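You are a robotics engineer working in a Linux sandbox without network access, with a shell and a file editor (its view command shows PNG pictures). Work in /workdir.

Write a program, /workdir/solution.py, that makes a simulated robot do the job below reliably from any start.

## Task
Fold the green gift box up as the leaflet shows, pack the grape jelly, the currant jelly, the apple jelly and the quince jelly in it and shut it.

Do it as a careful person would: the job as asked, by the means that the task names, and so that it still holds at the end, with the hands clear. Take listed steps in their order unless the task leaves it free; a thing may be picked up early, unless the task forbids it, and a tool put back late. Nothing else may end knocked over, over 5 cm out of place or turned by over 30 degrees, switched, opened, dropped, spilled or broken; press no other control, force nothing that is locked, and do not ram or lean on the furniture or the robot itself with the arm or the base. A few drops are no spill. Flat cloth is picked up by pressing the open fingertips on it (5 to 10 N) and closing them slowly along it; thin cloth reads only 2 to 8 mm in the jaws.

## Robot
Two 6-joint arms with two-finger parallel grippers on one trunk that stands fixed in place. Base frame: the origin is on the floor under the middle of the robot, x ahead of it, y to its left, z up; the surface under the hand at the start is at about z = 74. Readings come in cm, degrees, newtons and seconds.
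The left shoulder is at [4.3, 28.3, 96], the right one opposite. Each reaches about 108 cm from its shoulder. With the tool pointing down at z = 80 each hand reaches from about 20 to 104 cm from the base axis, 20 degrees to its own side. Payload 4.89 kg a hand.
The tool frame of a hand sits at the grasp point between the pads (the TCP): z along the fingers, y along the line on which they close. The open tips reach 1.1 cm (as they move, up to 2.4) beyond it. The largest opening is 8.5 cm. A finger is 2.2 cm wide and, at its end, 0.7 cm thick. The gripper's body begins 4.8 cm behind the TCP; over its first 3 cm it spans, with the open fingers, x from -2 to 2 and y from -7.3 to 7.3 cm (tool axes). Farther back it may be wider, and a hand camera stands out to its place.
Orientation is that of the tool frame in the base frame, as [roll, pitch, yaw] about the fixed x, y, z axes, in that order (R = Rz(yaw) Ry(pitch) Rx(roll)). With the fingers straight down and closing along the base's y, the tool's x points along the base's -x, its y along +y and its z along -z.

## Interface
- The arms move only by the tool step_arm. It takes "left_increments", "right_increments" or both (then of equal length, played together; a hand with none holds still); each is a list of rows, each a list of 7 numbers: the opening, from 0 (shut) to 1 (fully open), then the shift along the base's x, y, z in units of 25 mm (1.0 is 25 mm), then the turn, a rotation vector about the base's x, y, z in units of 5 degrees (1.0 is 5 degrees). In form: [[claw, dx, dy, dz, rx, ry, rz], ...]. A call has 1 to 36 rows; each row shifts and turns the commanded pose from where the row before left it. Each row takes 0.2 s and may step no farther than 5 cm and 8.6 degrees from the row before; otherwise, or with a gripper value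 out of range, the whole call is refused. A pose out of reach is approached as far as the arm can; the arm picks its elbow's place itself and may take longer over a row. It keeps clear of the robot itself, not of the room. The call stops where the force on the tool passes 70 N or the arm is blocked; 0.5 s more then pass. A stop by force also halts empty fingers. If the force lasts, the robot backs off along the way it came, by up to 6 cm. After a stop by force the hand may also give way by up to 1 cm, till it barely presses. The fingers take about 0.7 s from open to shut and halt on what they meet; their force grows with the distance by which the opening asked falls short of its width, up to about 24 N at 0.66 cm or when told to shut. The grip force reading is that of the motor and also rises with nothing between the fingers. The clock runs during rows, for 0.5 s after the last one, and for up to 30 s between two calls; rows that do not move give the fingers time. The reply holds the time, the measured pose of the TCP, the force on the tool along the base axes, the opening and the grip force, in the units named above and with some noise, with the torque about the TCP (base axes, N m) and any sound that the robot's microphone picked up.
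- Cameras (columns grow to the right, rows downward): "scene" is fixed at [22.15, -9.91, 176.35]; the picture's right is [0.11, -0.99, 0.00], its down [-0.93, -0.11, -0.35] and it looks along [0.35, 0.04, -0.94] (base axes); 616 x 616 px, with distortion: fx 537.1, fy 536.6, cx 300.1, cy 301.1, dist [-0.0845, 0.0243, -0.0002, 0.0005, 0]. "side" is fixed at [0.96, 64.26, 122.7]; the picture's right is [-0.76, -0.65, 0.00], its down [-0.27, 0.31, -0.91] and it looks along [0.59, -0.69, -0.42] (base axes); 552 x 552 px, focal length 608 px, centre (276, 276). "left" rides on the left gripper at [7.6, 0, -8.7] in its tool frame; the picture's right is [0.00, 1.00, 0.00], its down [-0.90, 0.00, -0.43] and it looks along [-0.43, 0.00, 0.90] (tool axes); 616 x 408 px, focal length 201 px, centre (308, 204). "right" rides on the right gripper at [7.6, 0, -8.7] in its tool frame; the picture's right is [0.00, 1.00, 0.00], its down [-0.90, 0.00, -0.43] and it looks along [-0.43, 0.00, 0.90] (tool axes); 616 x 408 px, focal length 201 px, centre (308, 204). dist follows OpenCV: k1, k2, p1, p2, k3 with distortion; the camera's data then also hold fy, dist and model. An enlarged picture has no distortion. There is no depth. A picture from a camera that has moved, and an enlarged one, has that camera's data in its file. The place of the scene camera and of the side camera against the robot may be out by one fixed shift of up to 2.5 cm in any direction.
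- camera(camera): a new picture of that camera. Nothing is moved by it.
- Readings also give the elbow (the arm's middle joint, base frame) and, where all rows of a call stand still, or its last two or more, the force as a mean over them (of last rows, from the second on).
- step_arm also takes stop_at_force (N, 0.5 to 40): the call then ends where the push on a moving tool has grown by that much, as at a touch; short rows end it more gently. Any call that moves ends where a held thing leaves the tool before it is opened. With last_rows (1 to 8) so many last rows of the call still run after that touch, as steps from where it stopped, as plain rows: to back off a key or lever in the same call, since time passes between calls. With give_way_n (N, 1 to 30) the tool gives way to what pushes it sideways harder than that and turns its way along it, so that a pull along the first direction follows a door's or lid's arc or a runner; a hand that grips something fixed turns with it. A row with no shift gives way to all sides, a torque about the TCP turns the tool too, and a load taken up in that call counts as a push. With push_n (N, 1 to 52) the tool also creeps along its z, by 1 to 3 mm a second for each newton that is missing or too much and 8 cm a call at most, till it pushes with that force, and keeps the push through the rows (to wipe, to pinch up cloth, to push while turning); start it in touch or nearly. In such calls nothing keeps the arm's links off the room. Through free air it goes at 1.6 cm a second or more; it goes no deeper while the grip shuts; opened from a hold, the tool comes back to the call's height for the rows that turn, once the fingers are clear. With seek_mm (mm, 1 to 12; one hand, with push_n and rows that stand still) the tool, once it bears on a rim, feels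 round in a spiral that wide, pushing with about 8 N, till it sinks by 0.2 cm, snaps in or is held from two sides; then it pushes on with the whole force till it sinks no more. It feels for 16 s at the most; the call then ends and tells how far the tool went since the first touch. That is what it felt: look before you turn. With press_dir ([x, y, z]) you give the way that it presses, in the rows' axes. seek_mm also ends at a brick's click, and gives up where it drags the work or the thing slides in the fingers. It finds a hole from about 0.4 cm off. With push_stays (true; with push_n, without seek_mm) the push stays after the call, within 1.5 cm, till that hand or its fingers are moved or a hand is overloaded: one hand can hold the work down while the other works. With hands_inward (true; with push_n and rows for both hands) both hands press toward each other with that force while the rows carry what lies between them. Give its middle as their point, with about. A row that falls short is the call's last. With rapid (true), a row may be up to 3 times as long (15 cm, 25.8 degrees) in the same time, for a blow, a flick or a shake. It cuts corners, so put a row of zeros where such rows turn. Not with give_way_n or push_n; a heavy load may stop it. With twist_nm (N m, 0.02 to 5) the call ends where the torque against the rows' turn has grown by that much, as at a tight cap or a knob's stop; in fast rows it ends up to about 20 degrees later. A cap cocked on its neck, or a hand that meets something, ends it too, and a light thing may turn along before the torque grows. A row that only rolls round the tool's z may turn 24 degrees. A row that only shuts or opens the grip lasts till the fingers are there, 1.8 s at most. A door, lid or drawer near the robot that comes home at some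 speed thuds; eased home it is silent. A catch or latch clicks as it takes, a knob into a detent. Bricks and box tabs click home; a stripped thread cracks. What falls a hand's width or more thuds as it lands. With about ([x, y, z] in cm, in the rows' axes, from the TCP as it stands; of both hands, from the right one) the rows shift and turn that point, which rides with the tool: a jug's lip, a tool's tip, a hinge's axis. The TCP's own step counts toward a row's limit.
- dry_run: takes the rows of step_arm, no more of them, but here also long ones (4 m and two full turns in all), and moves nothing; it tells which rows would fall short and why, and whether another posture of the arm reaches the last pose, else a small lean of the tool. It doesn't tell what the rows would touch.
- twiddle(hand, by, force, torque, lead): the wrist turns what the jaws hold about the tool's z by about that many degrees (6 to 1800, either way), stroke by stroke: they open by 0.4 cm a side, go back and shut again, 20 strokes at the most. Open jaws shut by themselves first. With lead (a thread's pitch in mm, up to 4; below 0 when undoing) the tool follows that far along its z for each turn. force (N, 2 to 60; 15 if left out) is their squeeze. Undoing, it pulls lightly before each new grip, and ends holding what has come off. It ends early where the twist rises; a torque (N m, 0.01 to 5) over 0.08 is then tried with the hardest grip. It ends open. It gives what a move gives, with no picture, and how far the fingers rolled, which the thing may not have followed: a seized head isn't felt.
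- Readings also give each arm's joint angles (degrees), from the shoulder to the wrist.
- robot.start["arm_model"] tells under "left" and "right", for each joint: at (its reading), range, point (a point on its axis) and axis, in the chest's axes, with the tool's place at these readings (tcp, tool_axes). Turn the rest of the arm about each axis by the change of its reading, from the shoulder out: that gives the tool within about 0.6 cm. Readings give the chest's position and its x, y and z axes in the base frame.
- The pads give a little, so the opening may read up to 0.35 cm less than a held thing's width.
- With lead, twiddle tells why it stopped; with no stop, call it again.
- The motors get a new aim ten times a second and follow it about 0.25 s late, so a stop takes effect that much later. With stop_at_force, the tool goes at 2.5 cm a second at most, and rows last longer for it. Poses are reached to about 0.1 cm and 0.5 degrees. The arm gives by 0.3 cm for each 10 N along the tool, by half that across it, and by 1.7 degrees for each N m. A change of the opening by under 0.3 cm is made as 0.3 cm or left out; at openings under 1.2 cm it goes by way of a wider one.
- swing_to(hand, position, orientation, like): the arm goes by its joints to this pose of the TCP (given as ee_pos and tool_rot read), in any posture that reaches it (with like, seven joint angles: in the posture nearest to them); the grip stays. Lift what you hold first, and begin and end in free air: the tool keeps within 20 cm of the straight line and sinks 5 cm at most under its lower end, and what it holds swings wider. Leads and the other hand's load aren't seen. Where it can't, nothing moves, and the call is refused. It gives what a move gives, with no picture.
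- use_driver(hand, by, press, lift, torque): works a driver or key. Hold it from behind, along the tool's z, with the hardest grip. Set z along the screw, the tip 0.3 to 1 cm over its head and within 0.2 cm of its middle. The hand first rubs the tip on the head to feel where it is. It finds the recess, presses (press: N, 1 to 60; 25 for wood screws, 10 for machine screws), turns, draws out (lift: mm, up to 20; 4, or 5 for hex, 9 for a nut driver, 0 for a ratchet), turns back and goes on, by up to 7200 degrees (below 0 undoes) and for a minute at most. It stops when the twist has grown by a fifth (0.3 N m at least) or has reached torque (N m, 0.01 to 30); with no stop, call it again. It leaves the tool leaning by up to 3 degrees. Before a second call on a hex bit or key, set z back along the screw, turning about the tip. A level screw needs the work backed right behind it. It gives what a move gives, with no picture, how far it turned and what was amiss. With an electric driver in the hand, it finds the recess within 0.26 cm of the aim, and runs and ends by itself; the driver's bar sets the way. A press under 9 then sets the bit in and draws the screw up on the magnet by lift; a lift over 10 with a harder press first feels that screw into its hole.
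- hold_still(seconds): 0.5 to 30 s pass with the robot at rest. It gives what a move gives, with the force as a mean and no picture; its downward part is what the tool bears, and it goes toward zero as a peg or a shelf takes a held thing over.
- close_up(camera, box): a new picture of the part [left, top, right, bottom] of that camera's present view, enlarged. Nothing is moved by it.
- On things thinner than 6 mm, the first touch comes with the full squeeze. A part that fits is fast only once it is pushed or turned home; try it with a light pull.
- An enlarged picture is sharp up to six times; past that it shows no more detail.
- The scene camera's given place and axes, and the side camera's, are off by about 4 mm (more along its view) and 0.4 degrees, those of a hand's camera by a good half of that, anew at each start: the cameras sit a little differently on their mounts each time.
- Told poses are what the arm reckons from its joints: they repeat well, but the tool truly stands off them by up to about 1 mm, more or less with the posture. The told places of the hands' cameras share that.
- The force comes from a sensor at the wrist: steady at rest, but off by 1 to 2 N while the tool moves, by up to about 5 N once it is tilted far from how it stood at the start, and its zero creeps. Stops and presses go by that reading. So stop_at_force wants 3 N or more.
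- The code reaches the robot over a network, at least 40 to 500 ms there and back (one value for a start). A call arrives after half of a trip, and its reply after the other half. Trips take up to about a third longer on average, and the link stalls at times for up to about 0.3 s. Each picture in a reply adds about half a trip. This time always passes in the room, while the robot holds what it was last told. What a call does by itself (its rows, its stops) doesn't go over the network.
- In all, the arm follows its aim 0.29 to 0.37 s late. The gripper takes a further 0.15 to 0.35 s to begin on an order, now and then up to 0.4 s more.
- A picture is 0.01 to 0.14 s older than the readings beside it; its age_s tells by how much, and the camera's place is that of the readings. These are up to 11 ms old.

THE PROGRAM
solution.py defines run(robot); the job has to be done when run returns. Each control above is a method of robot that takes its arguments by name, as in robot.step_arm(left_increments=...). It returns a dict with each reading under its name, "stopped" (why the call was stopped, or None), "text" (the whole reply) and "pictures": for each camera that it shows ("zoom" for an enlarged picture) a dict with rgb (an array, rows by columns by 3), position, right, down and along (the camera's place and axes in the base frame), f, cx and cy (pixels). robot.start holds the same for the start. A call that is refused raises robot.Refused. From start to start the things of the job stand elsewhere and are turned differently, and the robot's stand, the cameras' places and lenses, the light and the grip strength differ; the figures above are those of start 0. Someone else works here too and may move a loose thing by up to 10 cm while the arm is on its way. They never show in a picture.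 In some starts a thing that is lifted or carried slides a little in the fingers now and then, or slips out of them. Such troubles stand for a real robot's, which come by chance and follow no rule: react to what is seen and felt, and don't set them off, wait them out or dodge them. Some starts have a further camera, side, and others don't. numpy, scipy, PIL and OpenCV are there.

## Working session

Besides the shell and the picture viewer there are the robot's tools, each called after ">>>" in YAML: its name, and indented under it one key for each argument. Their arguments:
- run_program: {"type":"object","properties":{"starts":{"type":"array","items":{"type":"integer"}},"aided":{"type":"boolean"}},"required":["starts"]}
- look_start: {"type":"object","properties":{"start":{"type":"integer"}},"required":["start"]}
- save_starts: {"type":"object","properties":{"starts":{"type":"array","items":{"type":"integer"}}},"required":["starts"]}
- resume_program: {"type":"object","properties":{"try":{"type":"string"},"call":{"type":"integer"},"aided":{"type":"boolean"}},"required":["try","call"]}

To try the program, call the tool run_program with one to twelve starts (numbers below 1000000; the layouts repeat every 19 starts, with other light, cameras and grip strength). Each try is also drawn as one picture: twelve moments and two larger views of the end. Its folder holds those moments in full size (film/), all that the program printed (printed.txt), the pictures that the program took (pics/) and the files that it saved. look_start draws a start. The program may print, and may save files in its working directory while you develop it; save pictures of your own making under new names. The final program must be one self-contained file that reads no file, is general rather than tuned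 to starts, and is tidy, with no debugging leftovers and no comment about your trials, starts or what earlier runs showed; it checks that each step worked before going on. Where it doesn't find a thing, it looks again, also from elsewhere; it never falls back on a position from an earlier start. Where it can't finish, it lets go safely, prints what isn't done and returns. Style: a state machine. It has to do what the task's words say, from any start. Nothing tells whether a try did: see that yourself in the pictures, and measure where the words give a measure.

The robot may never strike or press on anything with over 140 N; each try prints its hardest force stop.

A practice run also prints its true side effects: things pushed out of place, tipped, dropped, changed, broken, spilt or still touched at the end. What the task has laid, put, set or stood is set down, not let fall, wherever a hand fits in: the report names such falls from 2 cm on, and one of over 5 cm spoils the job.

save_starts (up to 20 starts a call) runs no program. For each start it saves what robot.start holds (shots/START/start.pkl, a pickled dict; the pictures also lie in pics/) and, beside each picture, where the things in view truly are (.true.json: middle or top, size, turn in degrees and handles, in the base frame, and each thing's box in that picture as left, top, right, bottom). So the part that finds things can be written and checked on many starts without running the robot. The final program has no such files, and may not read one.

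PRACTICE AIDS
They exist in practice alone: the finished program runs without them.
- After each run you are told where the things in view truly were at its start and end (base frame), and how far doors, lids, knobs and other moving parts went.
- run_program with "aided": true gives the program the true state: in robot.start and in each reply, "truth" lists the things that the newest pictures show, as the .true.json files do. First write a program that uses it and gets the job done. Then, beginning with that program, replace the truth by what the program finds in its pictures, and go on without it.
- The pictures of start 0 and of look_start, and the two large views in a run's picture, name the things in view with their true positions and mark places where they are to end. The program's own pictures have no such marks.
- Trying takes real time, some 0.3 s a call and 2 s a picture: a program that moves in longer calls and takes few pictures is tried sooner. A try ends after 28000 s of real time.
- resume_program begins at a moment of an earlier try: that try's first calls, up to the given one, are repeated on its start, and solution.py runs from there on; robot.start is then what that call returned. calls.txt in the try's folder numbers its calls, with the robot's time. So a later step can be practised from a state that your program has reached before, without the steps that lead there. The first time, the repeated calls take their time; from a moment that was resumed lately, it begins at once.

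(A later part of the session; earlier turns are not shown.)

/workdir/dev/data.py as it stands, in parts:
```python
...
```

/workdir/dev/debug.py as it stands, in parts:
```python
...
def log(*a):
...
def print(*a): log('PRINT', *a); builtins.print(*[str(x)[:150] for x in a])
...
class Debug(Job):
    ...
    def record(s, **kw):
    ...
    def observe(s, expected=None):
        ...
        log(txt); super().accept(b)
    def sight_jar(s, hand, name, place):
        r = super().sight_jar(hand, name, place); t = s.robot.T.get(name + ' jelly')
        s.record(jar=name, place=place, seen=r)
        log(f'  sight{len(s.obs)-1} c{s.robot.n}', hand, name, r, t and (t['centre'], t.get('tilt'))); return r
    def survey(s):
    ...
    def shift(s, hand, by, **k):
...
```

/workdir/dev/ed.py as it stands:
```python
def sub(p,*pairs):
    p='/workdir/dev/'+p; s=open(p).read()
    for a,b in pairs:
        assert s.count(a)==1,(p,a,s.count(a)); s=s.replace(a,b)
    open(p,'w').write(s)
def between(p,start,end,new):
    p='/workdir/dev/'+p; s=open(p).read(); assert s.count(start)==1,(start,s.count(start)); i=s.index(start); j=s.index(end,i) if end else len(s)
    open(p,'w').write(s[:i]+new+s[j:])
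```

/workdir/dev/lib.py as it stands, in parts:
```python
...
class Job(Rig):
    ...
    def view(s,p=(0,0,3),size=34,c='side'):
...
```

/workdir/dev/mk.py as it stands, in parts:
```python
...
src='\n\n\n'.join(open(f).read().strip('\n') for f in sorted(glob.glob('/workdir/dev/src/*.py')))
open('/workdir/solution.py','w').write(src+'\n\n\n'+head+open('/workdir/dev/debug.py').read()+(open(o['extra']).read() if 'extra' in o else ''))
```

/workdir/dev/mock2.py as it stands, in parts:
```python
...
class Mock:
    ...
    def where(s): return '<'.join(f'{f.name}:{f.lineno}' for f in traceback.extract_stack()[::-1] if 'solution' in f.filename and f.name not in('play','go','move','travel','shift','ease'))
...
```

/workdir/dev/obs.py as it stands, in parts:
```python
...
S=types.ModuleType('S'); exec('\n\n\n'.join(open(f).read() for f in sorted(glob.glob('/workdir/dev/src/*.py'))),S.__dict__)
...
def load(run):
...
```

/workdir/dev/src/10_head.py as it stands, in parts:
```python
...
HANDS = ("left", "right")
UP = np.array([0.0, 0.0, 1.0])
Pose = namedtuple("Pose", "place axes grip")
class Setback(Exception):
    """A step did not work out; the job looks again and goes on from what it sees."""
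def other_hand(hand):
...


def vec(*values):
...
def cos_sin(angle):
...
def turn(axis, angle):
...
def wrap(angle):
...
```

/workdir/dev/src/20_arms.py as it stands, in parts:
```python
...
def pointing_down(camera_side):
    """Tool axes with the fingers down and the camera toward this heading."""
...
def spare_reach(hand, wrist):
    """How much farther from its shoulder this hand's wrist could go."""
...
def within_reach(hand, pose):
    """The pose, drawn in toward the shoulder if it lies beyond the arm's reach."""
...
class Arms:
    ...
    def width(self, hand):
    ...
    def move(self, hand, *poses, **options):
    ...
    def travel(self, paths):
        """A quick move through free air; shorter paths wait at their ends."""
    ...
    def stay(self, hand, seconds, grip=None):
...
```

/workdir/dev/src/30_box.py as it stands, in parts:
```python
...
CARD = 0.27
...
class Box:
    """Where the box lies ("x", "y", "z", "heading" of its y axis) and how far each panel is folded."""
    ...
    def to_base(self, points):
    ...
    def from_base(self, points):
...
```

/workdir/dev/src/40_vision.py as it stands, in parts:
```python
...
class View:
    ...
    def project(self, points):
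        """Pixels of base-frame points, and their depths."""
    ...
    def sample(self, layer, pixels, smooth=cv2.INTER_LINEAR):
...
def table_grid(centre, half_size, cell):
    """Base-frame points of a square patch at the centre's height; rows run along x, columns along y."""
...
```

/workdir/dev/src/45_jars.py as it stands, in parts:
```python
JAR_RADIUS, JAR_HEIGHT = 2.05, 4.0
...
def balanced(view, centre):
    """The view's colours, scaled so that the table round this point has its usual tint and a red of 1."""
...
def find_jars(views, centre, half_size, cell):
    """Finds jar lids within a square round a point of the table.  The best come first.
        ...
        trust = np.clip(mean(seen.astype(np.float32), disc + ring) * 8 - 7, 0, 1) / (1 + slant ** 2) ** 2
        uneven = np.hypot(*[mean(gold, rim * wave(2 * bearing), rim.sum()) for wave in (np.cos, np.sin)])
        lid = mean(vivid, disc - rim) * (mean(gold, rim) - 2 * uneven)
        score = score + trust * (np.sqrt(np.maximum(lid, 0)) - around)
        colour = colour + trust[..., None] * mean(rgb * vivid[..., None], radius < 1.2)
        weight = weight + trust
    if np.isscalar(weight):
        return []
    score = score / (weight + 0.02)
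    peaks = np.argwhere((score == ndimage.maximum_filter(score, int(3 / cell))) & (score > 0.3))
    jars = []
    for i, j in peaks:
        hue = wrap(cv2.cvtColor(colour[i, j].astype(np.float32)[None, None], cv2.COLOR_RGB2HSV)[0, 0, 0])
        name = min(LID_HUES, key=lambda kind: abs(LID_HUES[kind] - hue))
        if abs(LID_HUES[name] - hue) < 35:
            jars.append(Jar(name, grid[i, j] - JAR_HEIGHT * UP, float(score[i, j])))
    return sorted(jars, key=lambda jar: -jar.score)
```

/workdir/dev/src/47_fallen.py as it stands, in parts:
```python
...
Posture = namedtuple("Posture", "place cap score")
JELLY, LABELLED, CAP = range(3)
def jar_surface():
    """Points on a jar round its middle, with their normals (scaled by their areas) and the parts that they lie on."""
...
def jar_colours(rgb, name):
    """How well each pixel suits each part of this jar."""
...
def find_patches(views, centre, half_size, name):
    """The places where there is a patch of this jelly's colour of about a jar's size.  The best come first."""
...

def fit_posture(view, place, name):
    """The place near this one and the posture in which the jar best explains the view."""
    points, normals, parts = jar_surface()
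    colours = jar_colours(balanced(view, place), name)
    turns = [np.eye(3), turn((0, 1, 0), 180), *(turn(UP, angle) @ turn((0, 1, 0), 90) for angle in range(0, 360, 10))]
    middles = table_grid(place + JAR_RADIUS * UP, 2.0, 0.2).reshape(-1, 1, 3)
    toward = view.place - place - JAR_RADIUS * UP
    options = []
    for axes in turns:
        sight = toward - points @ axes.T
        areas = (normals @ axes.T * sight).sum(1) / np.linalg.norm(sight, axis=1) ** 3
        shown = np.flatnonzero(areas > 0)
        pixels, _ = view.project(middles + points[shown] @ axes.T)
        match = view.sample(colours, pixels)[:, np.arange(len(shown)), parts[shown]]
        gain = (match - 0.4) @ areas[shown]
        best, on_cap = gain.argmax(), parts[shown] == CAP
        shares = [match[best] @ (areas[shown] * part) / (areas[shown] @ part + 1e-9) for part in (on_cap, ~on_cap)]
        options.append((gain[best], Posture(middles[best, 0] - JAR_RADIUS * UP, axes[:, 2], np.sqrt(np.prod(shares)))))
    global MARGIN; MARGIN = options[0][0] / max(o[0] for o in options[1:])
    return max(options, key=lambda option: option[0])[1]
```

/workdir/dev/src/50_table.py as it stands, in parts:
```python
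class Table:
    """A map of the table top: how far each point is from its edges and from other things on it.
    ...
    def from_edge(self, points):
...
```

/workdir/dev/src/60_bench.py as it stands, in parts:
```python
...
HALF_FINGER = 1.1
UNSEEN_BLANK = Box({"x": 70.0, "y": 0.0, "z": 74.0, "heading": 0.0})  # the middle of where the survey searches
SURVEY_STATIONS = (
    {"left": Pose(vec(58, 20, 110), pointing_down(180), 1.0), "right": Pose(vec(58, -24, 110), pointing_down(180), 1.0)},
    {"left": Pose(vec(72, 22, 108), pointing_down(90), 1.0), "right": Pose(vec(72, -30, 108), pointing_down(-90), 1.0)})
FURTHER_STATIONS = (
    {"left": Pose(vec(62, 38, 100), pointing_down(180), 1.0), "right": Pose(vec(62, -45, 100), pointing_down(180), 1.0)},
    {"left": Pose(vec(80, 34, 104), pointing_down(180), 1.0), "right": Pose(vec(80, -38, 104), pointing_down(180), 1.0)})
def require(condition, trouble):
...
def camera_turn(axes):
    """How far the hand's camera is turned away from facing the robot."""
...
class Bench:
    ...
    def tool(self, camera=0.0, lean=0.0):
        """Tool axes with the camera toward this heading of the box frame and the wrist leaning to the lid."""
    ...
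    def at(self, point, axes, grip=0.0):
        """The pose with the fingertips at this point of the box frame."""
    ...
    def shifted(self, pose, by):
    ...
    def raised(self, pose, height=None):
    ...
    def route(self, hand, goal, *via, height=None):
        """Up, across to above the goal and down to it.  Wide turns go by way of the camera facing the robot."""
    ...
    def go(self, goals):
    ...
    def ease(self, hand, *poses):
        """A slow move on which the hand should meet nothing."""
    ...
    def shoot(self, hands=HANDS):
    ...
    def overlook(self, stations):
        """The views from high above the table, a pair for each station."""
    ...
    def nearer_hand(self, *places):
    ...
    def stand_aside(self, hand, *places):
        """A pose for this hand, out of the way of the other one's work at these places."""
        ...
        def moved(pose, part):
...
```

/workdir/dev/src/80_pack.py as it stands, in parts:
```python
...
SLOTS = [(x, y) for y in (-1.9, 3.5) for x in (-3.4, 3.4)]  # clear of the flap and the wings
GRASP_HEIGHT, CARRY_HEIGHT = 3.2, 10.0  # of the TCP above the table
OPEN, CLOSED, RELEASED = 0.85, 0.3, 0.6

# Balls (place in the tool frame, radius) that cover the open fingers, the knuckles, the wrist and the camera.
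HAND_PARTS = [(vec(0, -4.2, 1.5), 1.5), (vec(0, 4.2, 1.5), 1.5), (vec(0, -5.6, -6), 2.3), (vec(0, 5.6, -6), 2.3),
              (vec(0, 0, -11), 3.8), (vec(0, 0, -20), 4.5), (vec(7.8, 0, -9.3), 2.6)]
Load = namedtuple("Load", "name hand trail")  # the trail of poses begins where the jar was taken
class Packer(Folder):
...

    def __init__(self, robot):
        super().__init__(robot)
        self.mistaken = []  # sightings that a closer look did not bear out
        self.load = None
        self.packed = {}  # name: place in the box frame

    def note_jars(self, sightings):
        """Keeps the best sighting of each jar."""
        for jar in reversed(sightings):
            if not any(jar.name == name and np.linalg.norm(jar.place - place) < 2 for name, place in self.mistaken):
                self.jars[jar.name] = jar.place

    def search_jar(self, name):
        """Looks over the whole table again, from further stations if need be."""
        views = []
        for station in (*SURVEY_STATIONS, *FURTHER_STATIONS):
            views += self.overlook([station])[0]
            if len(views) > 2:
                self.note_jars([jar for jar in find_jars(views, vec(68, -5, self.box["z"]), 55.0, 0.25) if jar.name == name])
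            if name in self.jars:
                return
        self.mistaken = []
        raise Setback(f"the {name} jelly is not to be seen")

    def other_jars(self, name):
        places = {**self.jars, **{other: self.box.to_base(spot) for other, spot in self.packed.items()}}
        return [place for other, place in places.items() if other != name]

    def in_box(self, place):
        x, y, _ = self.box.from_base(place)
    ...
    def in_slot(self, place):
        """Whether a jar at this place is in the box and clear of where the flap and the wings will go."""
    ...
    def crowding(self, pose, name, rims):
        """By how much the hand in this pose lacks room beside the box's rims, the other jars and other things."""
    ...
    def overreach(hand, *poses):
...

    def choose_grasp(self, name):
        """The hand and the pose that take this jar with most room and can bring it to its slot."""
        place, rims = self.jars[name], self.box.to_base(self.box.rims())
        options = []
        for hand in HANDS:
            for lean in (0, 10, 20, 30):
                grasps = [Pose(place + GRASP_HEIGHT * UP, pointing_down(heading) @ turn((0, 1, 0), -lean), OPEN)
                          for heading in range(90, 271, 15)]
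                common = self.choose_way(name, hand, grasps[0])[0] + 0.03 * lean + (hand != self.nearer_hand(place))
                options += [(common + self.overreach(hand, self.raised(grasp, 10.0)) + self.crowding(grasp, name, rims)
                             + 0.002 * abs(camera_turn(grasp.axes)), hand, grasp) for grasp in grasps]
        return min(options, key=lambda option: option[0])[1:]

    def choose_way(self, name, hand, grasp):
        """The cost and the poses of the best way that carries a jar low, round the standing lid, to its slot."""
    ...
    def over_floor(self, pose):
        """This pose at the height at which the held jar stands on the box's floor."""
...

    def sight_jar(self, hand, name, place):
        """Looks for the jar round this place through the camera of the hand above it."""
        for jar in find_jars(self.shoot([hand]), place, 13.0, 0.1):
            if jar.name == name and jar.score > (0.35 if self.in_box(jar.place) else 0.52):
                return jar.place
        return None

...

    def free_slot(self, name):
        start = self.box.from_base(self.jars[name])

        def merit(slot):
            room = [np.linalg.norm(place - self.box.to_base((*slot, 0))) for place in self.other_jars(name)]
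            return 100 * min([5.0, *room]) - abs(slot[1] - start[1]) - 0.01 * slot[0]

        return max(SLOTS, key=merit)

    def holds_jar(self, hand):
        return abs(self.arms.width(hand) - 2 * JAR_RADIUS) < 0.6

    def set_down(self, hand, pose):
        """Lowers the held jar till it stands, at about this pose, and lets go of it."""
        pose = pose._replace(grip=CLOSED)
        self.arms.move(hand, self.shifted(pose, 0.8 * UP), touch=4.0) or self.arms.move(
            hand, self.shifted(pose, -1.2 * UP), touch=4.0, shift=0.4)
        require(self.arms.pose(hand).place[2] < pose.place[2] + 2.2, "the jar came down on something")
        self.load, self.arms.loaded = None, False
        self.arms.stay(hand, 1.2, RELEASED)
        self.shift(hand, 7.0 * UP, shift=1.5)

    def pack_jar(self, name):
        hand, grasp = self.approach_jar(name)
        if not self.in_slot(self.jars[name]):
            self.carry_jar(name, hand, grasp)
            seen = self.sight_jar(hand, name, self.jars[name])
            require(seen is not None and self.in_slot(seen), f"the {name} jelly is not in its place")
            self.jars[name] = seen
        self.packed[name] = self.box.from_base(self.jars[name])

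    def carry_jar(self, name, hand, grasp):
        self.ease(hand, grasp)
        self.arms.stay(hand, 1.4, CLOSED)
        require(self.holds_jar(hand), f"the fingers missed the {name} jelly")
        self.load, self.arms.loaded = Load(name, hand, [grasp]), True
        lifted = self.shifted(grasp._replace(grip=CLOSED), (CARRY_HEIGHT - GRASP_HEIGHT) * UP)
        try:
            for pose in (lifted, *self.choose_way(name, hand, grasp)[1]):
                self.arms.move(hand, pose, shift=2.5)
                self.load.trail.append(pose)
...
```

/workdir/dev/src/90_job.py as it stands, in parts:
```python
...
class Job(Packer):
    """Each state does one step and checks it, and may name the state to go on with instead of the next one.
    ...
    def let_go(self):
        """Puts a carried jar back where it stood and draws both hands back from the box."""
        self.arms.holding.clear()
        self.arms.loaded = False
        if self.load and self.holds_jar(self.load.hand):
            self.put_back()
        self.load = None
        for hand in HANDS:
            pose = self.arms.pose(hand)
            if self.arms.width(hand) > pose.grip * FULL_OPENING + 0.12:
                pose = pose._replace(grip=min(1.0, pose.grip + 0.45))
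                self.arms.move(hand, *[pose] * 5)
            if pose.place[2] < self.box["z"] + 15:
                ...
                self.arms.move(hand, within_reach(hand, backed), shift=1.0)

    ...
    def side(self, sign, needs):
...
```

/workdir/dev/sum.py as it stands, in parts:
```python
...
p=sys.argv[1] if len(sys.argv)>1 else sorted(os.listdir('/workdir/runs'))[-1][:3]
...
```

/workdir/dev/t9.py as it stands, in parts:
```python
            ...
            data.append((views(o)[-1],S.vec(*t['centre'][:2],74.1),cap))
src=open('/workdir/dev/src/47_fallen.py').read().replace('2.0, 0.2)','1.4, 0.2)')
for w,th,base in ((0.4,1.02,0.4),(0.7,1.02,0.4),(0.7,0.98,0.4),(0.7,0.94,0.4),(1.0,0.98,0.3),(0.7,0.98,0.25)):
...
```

```bash
cd /workdir && python - <<'E'
import sys; sys.path.insert(0,'dev')
from ed import *
sub('src/45_jars.py',('score = score / (weight + 0.02)','score = score / (weight + 0.02 * len(views))'))
s=open('dev/src/47_fallen.py').read()
s=s[:s.index('def fit_posture(')]+'''def fit_posture(view, colours, place, leaning_upright):
    """The place near this one and the posture in which a jar best explains the view's colours."""
    points, normals, parts = jar_surface()
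    turns = [np.eye(3), turn((0, 1, 0), 180), *(turn(UP, angle) @ turn((0, 1, 0), 90) for angle in range(0, 360, 10))]
    middles = table_grid(place + JAR_RADIUS * UP, 2.0, 0.2).reshape(-1, 1, 3)
    options = []
    for axes in turns:
        rays = view.place - place - JAR_RADIUS * UP - points @ axes.T
        areas = (normals @ axes.T * rays).sum(1) / np.linalg.norm(rays, axis=1) ** 3
        shown, areas = np.flatnonzero(areas > 0), areas[areas > 0]
        pixels, _ = view.project(middles + points[shown] @ axes.T)
        match = view.sample(colours, pixels)[:, np.arange(len(shown)), parts[shown]]
        gain = (match - 0.4) @ areas * (leaning_upright if axes is turns[0] else 1.0)
        best, on_cap = gain.argmax(), parts[shown] == CAP
        shares = [match[best] @ (areas * part) / (areas @ part + 1e-9) for part in (on_cap, ~on_cap)]
        options.append((gain[best], Posture(middles[best, 0] - JAR_RADIUS * UP, axes[:, 2], np.sqrt(np.prod(shares)))))
    return max(options, key=lambda option: option[0])[1]


def find_posture(view, centre, name, upset):
    """The jar as a close view shows it round this point, or None.  Unless upset, it is likely to be upright."""
    spots = [jar for jar in find_jars([view], centre, 13.0, 0.1) if jar.name == name][:1]
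    spots += find_patches([view], centre, 13.0, name)[:3]
    colours = jar_colours(balanced(view, centre), name) if spots else None
    postures = [fit_posture(view, colours, spot.place, 0.97 if upset else 1.25) for spot in spots]
    return max((posture for posture in postures if posture.score > 0.5), key=lambda p: p.score, default=None)
'''
open('dev/src/47_fallen.py','w').write(s.replace('leaning_upright','upright_odds'))

between('src/80_pack.py','    def __init__(self, robot):','    def other_jars(','''    def __init__(self, robot):
        super().__init__(robot)
        self.mistaken = []  # sightings that a closer look did not bear out
        self.upset = set()  # jars that may have fallen over
        self.load = None
        self.packed = {}  # name: place in the box frame

    def note_jars(self, sightings):
        """Keeps the best sighting of each jar."""
        for jar in sorted(sightings, key=lambda jar: jar.score):
            mistaken = any(jar.name == name and np.linalg.norm(jar.place - place) < 3 for name, place in self.mistaken)
            if not mistaken and spare_reach(self.nearer_hand(jar.place), jar.place + 27 * UP) > -8:
                self.jars[jar.name] = jar.place

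    def search_jar(self, name):
        """Looks over the whole table again, from further stations if need be."""
        views, middle = [], vec(*TABLE_MIDDLE, self.box["z"])
        for station in (*SURVEY_STATIONS, *FURTHER_STATIONS):
            views += self.overlook([station])[0]
            if len(views) > 2:
                self.note_jars([jar for jar in find_jars(views, middle, 55.0, 0.25) if jar.name == name]
                               + [jar for jar in find_patches(views, middle, 55.0, name)
                                  if self.table.room(jar.place, []) > -1 and self.table.from_edge(jar.place) > -1])
            if name in self.jars:
                return
        self.mistaken = []
        raise Setback(f"the {name} jelly is not to be seen")

''')
sub('src/80_pack.py',('''    def choose_grasp(self, name):
''','''    def choose_grasp(self, name, headings=CAMERA_HEADINGS):
'''),('for heading in range(90, 271, 15)]','for heading in headings]'),
('OPEN, CLOSED, RELEASED = 0.85, 0.3, 0.6\n','OPEN, CLOSED, RELEASED = 0.85, 0.3, 0.6\nCAMERA_HEADINGS = range(90, 271, 15)\n'))
s=open('dev/src/80_pack.py').read()
s=s[:s.index('    def sight_jar(')]+'''    def free_slot(self, name):
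        start = self.box.from_base(self.jars[name])

        def merit(slot):
            room = [np.linalg.norm(place - self.box.to_base((*slot, 0))) for place in self.other_jars(name)]
            return 100 * min([5.0, *room]) - abs(slot[1] - start[1]) - 0.01 * slot[0]

        return max(SLOTS, key=merit)

    # ---- taking and carrying

    def sight_jar(self, hand, name):
        """Looks for the jar round its last place through the camera of the hand above it."""
        return find_posture(self.shoot([hand])[0], self.jars[name], name, name in self.upset)

    def come_over(self, hand, grasp, *places):
        """Brings the hand above this grasp, and the other one away from it, from the box and from these places."""
        above, other = self.raised(grasp, 8.0), other_hand(hand)
        via = Pose(vec(min(grasp.place[0], self.box["x"] + 6), *above.place[1:]), pointing_down(180), grasp.grip)
        self.arms.travel({hand: self.route(hand, above, via),
                          other: self.route(other, self.stand_aside(other, grasp.place, self.box.origin, *places))})

    def approach_jar(self, name):
        """Brings a hand above the jar, following it if it has been moved.  Returns hand, grasp and the cap's way."""
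        for _ in range(6):
            if name not in self.jars:
                self.search_jar(name)
            place = self.jars[name]
            hand, grasp = self.choose_grasp(name)
            self.come_over(hand, grasp)
            seen = self.sight_jar(hand, name)
            if seen is None:
                self.mistaken.append((name, self.jars.pop(name)))
                continue
            self.jars[name] = seen.place
            if np.linalg.norm(seen.place - place) < 1.2:
                return hand, grasp._replace(place=seen.place + GRASP_HEIGHT * UP), seen.cap
        raise Setback(f"the {name} jelly could not be found again")

    def holds_jar(self, hand):
        return abs(self.arms.width(hand) - 2 * JAR_RADIUS) < 0.6

    def take_jar(self, name, hand, grasp, lift, *way):
        """Grips the jar, lifts it by this much and carries it through these poses."""
        self.ease(hand, grasp)
        self.arms.stay(hand, 1.4, CLOSED)
        require(self.holds_jar(hand), f"the fingers missed the {name} jelly")
        self.load, self.arms.loaded = Load(name, hand, [grasp]), True
        for pose in (self.shifted(grasp, lift * UP), *way):
            self.load.trail.append(pose._replace(grip=CLOSED))
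            self.arms.move(hand, self.load.trail[-1], shift=2.5)
            require(self.holds_jar(hand), f"the {name} jelly slipped out of the fingers")

    def unload(self):
        """Notes that the carried jar is now below the hand."""
        self.jars[self.load.name] = vec(*self.arms.pose(self.load.hand).place[:2], self.box["z"])
        self.load, self.arms.loaded = None, False

    def set_down(self, hand, pose):
        """Lowers the held jar till it stands, at about this pose, and lets go of it."""
        pose = pose._replace(grip=CLOSED)
        if not self.arms.move(hand, self.shifted(pose, 0.8 * UP), touch=4.0):
            self.arms.move(hand, self.shifted(pose, -1.2 * UP), touch=4.0, shift=0.4)
        require(self.arms.pose(hand).place[2] < pose.place[2] + 2.2, "the jar came down on something")
        self.unload()
        self.arms.stay(hand, 1.2, RELEASED)
        self.shift(hand, 7.0 * UP, shift=1.5)

    def put_back(self):
        """Carries the held jar back along its trail and stands it where it was."""
        _, hand, (grasp, *trail) = self.load
        here = self.arms.pose(hand)
        above = here._replace(place=vec(*here.place[:2], self.box["z"] + CARRY_HEIGHT))
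        self.arms.move(hand, within_reach(hand, above), *reversed(trail[:-1]), trail[0], shift=2.5)
        self.set_down(hand, grasp)

    def pack_jar(self, name):
        hand, grasp, cap = self.approach_jar(name)
        for _ in range(3):
            if cap[2] < 0.5:
                self.right_jar(name, cap)
                hand, grasp, cap = self.approach_jar(name)
        require(cap[2] > 0.5, f"the {name} jelly does not stand upright")
        if not self.in_slot(self.jars[name]):
            self.carry_in(name, hand, grasp)
            seen = self.sight_jar(hand, name)
            require(seen and seen.cap[2] > 0.5 and self.in_slot(seen.place), f"the {name} jelly is not in its place")
            self.jars[name] = seen.place
        self.upset.discard(name)
        self.packed[name] = self.box.from_base(self.jars[name])

    def carry_in(self, name, hand, grasp):
        way = self.choose_way(name, hand, grasp)[1]
        self.take_jar(name, hand, grasp, CARRY_HEIGHT - GRASP_HEIGHT, *way)
        self.observe()
        goal = way[-1]._replace(place=self.box.to_base((*self.free_slot(name), CARRY_HEIGHT)))
        require(np.linalg.norm(goal.place - way[-1].place) < 4.0, "the box has been moved")
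        self.arms.move(hand, goal, shift=2.5)
        self.set_down(hand, self.over_floor(goal))
        self.arms.stay(hand, 1.0, OPEN)

    def count_jars(self):
        """Looks into the box from above and notes which jars stand in it properly."""
        front, lid = self.hands
        self.go({front: within_reach(front, self.at((0, 3, 12.0), self.tool(-90), 1.0)),
                 lid: self.stand_aside(lid, self.box.origin)})
        self.observe()
        sightings = find_jars([self.views[HANDS.index(front)]], self.box.origin + CARD * UP, 13.0, 0.1)
        self.note_jars([jar for jar in sightings if self.in_box(jar.place)])
        self.packed = {jar.name: self.box.from_base(jar.place) for jar in sightings[::-1] if self.in_slot(jar.place)}

    # ---- righting a fallen jar

    @staticmethod
    def astride(place, heading, lean):
        """The pose that straddles the middle of the jar at this place, the wrist leaning toward the camera's side."""
        axes = pointing_down(heading) @ turn((0, 1, 0), -lean)
        return Pose(place + JAR_RADIUS * UP - (GRASP_HEIGHT - JAR_RADIUS) * axes[:, 2], axes, OPEN)

    def tipping(self, place, cap_heading):
        """The poses in which the hand takes a lying jar and sets it down so that it stands."""
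        if abs(wrap(cap_heading - 180)) <= 90:
            return [self.astride(place, cap_heading, lean) for lean in (30, -60)]
        return [self.astride(place, cap_heading + 180, lean) for lean in (-60, 30)]

    def free_spot(self, name, hand):
        """A place on the table near the jar, with room to turn it over and a way there that passes the lid."""
        start, rims = self.jars[name], self.box.to_base(self.box.rims())
        spots = table_grid(start, 30.0, 2.0).reshape(-1, 3)

        def distance(points, things):
            return np.linalg.norm((points[:, None] - things)[..., :2], axis=-1).min(1, initial=99.0)

        tall = rims[rims[:, 2] - start[2] > CARRY_HEIGHT - JAR_HEIGHT]
        passage = np.min([distance(start + part * (spots - start), tall) for part in np.linspace(0.1, 1, 10)], 0)
        room = np.minimum(self.table.room(spots, self.other_jars(name)), distance(spots, rims))
        merit = (np.minimum(room, 10) + 2 * np.minimum(passage, 8) + 2 * np.minimum(self.table.from_edge(spots), 6)
                 + np.minimum(spare_reach(hand, spots + 27 * UP), 12) - 0.05 * np.linalg.norm(spots - start, axis=1))
        return spots[np.where([self.in_box(spot) for spot in spots], -np.inf, merit).argmax()]

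    def right_jar(self, name, cap):
        """Lays a fallen jar on a free spot and turns it by a right angle there, its cap toward the top."""
        cap_heading = np.degrees(np.arctan2(cap[1], cap[0]))
        hand, grasp = self.choose_grasp(name, 90 + cap_heading % 90 + vec(0, 90))
        spot, rims = self.free_spot(name, hand), self.box.to_base(self.box.rims())

        def plan(swing):
            poses = [grasp._replace(place=spot + GRASP_HEIGHT * UP, axes=turn(UP, swing) @ grasp.axes),
                     *self.tipping(spot, cap_heading + swing)]
            return (self.overreach(hand, *poses) + sum(self.crowding(pose, name, rims) for pose in poses)
                    + 0.002 * abs(swing) + 100 * (abs(camera_turn(grasp.axes) + swing) > 95), poses)

        laid, lying, standing = min(map(plan, range(-165, 166, 15)), key=lambda option: option[0])[1]
        self.come_over(hand, grasp, *(pose.place - 20 * pose.axes[:, 2] for pose in (lying, standing)))
        lift = CARRY_HEIGHT - GRASP_HEIGHT
        self.take_jar(name, hand, grasp, lift, self.shifted(laid, lift * UP))
        self.set_down(hand, laid)
        self.arms.move(hand, self.shifted(between(laid, lying, 0.5), 8 * UP), self.shifted(lying, 6 * UP))
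        self.take_jar(name, hand, lying, 2.0, self.shifted(standing, 2.0 * UP))
        self.set_down(hand, standing)
'''
open('dev/src/80_pack.py','w').write(s)
sub('src/90_job.py',('''        if self.load and self.holds_jar(self.load.hand):
            self.put_back()
        self.load = None
''','''        if self.load and self.holds_jar(self.load.hand):
            self.put_back()
        elif self.load:
            self.upset.add(self.load.name)
            self.unload()
'''),('vec(68, -5, self.box["z"]), 55.0','vec(*TABLE_MIDDLE, self.box["z"]), 55.0'))
sub('src/60_bench.py',('UNSEEN_BLANK = Box({"x": 70.0, "y": 0.0, "z": 74.0, "heading": 0.0})  # the middle of where the survey searches',
 'TABLE_MIDDLE = (70.0, -5.0)  # the middle of where the robot searches\nUNSEEN_BLANK = Box({"x": 70.0, "y": 0.0, "z": 74.0, "heading": 0.0})'))
sub('debug.py',('''    def sight_jar(s, hand, name, place):
        r = super().sight_jar(hand, name, place); t = s.robot.T.get(name + ' jelly')
        s.record(jar=name, place=place, seen=r)
        log(f'  sight{len(s.obs)-1} c{s.robot.n}', hand, name, r, t and (t['centre'], t.get('tilt'))); return r''','''    def sight_jar(s, hand, name):
        place = s.jars[name]; r = super().sight_jar(hand, name); t = s.robot.T.get(name + ' jelly')
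        s.record(jar=name, place=place, seen=r and tuple(r))
        log(f'  sight{len(s.obs)-1} c{s.robot.n}', hand, name, r and f'{r.place[:2].round(1)} cap {r.cap.round(1) + 0} s{r.score:.2f}', t and (t['centre'], t.get('tilt'))); return r
    def right_jar(s, name, cap): log('  righting', name, cap); super().right_jar(name, cap)'''))
E
cat dev/sum.py; grep -n "def set_down" -A7 dev/debug.py
```

```text
"""sum.py [run prefix]: anomalies in the debug logs"""
import sys,glob,re,os
p=sys.argv[1] if len(sys.argv)>1 else sorted(os.listdir('/workdir/runs'))[-1][:3]
for d in sorted(glob.glob(f'/workdir/runs/{p}*')):
    if not os.path.exists(d+'/log.txt'): print(d,'no log'); continue
    L=open(d+'/log.txt').read().split('\n'); n=int(d.split('start')[1]); out=[]; st=''; drags=[]; qmin=1; goal=None
    for l in L:
        if l.startswith('=='): st=re.sub(r'(== |fold |the |and )','',l.split(' call')[0]); continue
        m=re.search(r'obs\d+ c\d+ \((.*?)\)L? q([\d.]+)(?: e\((.*?)\))?',l)
        if 'drag to' in l: goal=eval(l.split('to')[1]); k=0
        if m:
            q=float(m[2]); qmin=min(q,qmin); e=eval(m[3]) if m[3] else (0,0,0)
            if goal:
                k+=1
                if k==2: a=eval(m[1]); drags.append(f'{st[:7]}{goal}'.replace(' ','')+(f'!{a}' if max(abs(a[0]-goal[0]),abs(a[1]-goal[1]),abs(a[2]-goal[2])/2.5)>1 else '')); goal=None
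            big=[x for x in re.findall(r'\w+=(-?\d+)/(-?\d+)(?!\d|\?)',l) if abs(int(x[0])-int(x[1]))>14]
            if q<.7 or max(abs(e[0]),abs(e[1]))>(.7 if 'blank' in st else .35) or abs(e[2])>1.5 or big: out.append(f'{st}:{l}')
        elif l.startswith('PRINT') and 'folded, packed' not in l: out.append(l[6:])
        elif ('   !' in l and 'left the tool' not in l) or 'moved' in l or ('heard' in l and 'click' not in l) or 'rror' in l or 'None' in l: out.append(f'{st}:{l}')
        elif 'lifted' in l and abs(float(l.split('F [')[1].split()[0]))+abs(float(l.split('F [')[1].split()[1]))<1.5: out.append(f'{st}:{l}')
    tabs=sum('press c' in l for l in L)
    print(f'#{n} L{n%19}',L[-2][4:],f'qmin {qmin} tabs {tabs}','OK' if any('folded, packed' in l for l in L) else 'NOT DONE',' '.join(drags))
    for l in out[:int(sys.argv[2]) if len(sys.argv)>2 else 8]: print('    '+re.sub(' +',' ',l)[:150])
97:    def set_down(s, hand, pose):
98-        name = s.load.name; t = s.robot.T.get(name + ' jelly'); p = s.arms.pose(hand).place
99-        if t and s.robot.n - s.robot.seen[name + ' jelly'] < 4:
100-            d = vec(*t['centre']) - p
101-            if np.linalg.norm(d - vec(0, 0, -1.2)) > 0.45 or t.get('tilt', 0) > 3: log('   moved in hand', name, d, t.get('tilt'), s.arms.width(hand))
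102-        super().set_down(hand, pose)
103-    def count_jars(s): super().count_jars(); log('  packed', {k[0]: v[:2].round(1).tolist() for k, v in s.packed.items()})
104-    def press(s, hand, f):
```

```bash
cd /workdir && cat > dev/x_drop.py <<'E'
class Debug(Debug):
    def __init__(s, robot):
        super().__init__(robot); s.rng = np.random.default_rng(int(robot.start['left_ee_pos'][0] * 100)); s.dropped = set()
        if not RESUME:
            for k in list(s.states):
                if not any(w in k for w in ('blank', 'pack', 'contents')): del s.states[k]
    def take_jar(s, name, hand, grasp, lift, *way):
        if name in s.dropped: return super().take_jar(name, hand, grasp, lift, *way)
        s.dropped.add(name); path = [s.shifted(grasp, lift * UP), *way]; k = s.rng.integers(len(way))
        part = 1.0 if s.rng.uniform() < 0.3 else s.rng.uniform(); p = between(path[k], path[k + 1], part)
        super().take_jar(name, hand, grasp, lift, *way[:k], p)
        p = p._replace(grip=CLOSED, axes=turn(vec(s.rng.normal() * 0.3, -1, 0), 48) @ p.axes)
        s.arms.move(hand, within_reach(hand, p)); s.arms.loaded = False; s.arms.stay(hand, 1.5, 1.0)
        raise Setback('dropped on purpose')
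E
sed -i "s/elif ('   !' in l and 'left the tool' not in l) or/elif ('   !' in l and 'left the tool' not in l) or 'righting' in l or/" dev/sum.py
python dev/mk.py extra=dev/x_drop.py && cat > dev/t9.py <<'E'
from obs import *
class R:
    start={**{h+'_ee_pos':[50,0,100] for h in S.HANDS},**{h+'_tool_rot':[180,0,180] for h in S.HANDS},**{h+'_width':8 for h in S.HANDS}}
st=[v for v in pickle.load(open('/workdir/runs/036_start38/saved.pkl','rb')).values() if 'grape' in v['state']][0]
j=S.Job(R); j.box=S.Box(st['box']); j.jars=dict(st['jars']); j.table=S.Table.__new__(S.Table); j.table.__dict__=st['table']
f=lambda p:f"{j.box.from_base(p.place).round(1)} cam{S.camera_turn(p.axes):.0f} z{p.axes[:,2].round(1)}"
j.come_over=lambda *a:0; j.take_jar=lambda n,h,g,l,*w:print('  take',h,f(g),'->',f(w[-1])); j.set_down=lambda *a:0; j.arms.move=lambda *a:0
for p,c in (((1,2),20),((12,20),100),((-3,-14),-50),((0,31),200)):
    j.jars['grape']=j.box.to_base((*p,0)); t=time.time(); j.right_jar('grape',S.vec(*S.cos_sin(c),0)); print(time.time()-t)
for r in ('037_start64','037_start58','037_start72'):
  for o in load(r):
    if o.get('jar') in('quince','currant') and o['place'][1]<-30:
        v=views(o)[-1]; print(r,[(n,round(q.score,2),q.place[:2].round(),q.cap.round()) for n in ('apple','currant') for c in ((69,-54),(75,-56),(59,-54)) if (q:=S.find_posture(v,S.vec(*c,74),n,True)) and q.place[1]<-48])
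E
python dev/t9.py
```

```text
  take left [1.  2.  3.2] cam-70 z[ 0.  0. -1.] -> [  1.7 -18.1  10. ] cam-70 z[ 0.  0. -1.]
  take left [  0.8 -18.4   2.6] cam20 z[-0.8 -0.3 -0.5] -> [  2.3 -17.9   5. ] cam20 z[ 0.5  0.2 -0.9]
0.2680327892303467
  take right [12.  20.   3.2] cam10 z[ 0.2  0.  -1. ] -> [14.8 31.8 10. ] cam10 z[ 0.2  0.  -1. ]
  take right [14.8 31.3  3. ] cam-80 z[ 0.1 -0.5 -0.9] -> [14.6 32.8  4.6] cam-80 z[-0.2  0.9 -0.5]
0.27327847480773926
  take left [ -3.  -14.    3.2] cam40 z[ 0.  0. -1.] -> [  2.7 -18.4  10. ] cam85 z[ 0.  0. -1.]
  take left [  1.7 -18.2   2.6] cam-5 z[-0.9  0.1 -0.5] -> [  3.3 -18.5   5. ] cam-5 z[ 0.5 -0.  -0.9]
0.27232837677001953
  take right [-0.  31.   3.2] cam20 z[ 0.3  0.1 -0.9] -> [-11.6  37.7  10. ] cam-40 z[ 0.3 -0.2 -0.9]
  take right [-11.2  37.4   3. ] cam-40 z[ 0.4 -0.3 -0.9] -> [-12.3  38.4   4.6] cam-40 z[-0.7  0.6 -0.5]
0.29855823516845703
037_start64 []
037_start64 [('apple', np.float64(0.5), array([ 69., -55.]), array([1., 0., 0.])), ('apple', np.float64(0.5), array([ 69., -55.]), array([1., 0., 0.])), ('apple', np.float64(0.52), array([ 69., -56.]), array([1., 0., 0.]))]
037_start58 [('apple', np.float64(0.51), array([ 70., -55.]), array([-1., -1.,  0.])), ('apple', np.float64(0.51), array([ 70., -55.]), array([-1., -1.,  0.])), ('apple', np.float64(0.5), array([ 69., -55.]), array([-1., -1.,  0.]))]
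037_start58 []
037_start72 []
037_start72 []
037_start72 [('apple', np.float64(0.53), array([ 59., -55.]), array([ 1., -0.,  0.])), ('apple', np.float64(0.53), array([ 59., -55.]), array([ 1., -0.,  0.]))]
```

```bash
cd /workdir && python - <<'E'
import sys; sys.path.insert(0,'dev')
from ed import *
sub('src/47_fallen.py',('posture.score > 0.5)','posture.score > 0.6)'))
sub('src/80_pack.py',('(vec(0, 0, -20), 4.5), (vec(7.8','(vec(0, 0, -20), 4.5), (vec(0, 0, -27), 6.0), (vec(7.8'),
('''            return (self.overreach(hand, *poses) + sum(self.crowding(pose, name, rims) for pose in poses)
''','''            return (self.overreach(hand, *poses) + sum(self.crowding(pose, name, rims) for pose in poses)
                    + abs(poses[-1].axes[0, 2]) + abs(poses[-2].axes[0, 2])
'''))
E
python dev/mk.py extra=dev/x_drop.py; python dev/t8.py '036*' | cut -c1-150 | head -20
```

```text
38 (60,12,-86) edge 19
   g [  8. -24.] l cam-0 lean0 cr0.0 c4.3 reach27 [(-3, -24), (-3, -2)] -1 0.3s
   c [-1. 45.] r cam-0 lean0 cr0.0 c2.4 reach9 [(-12, 45), (-12, 7), (-3, 3)] 1 0.3s
   a [-11. -18.] l cam-0 lean0 cr0.0 c3.5 reach32 [(3, -18), (3, -2)] -1 0.2s
   q [10. 46.] r cam-0 lean0 cr0.0 c3.9 reach20 [(13, 46), (12, 7), (3, 4)] -1 0.3s
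42 (68,-20,89)->(69,-16,89) edge 18
   g [ 8. 33.] l cam-0 lean10 cr0.0 c2.3 reach2 [(-13, 33), (-13, 7), (-3, 4)] -1 0.2s
   c [ -8. -30.] r cam15 lean10 cr0.0 c2.0 reach22 [(-3, -30), (-3, -2)] -1 0.2s
   a [-10.  39.] l cam-0 lean10 cr0.0 c3.9 reach3 [(-12, 39), (-13, 7), (3, 4)] -1 0.3s
   q [-16. -18.] r cam-0 lean0 cr0.0 c3.6 reach27 [(3, -18), (3, -2)] -1 0.3s
44 (68,9,-104)->(70,10,-104) edge 23
   g [ 15. -18.] l cam-0 lean0 cr0.0 c2.0 reach17 [(-3, -18), (-3, -2)] 1 0.3s
   c [ 4. 45.] r cam-0 lean0 cr0.0 c2.6 reach5 [(-13, 45), (-12, 7), (-3, 4)] 1 0.3s
   a [ -7. -24.] l cam-0 lean0 cr0.0 c5.8 reach23 [(3, -24), (3, -2)] -1 0.2s
   q [-19.  42.] r cam-0 lean0 cr0.0 c4.0 reach5 [(-13, 42), (-12, 7), (3, 4)] -1 0.3s
46 (65,9,-81)->(69,8,-81) edge 17
   g [ -5. -26.] l cam-0 lean0 cr0.0 c2.5 reach18 [(-3, -26), (-3, -2)] 1 0.2s
   c [ 6. 43.] r cam-0 lean0 cr0.0 c2.5 reach10 [(12, 43), (13, 7), (-3, 4)] 1 0.3s
   a [-21. -17.] l cam-0 lean0 cr0.0 c3.7 reach23 [(3, -17), (3, -2)] 1 0.2s
   q [-2. 39.] r cam-0 lean0 cr0.0 c4.0 reach16 [(12, 39), (13, 7), (3, 4)] -1 0.3s
```

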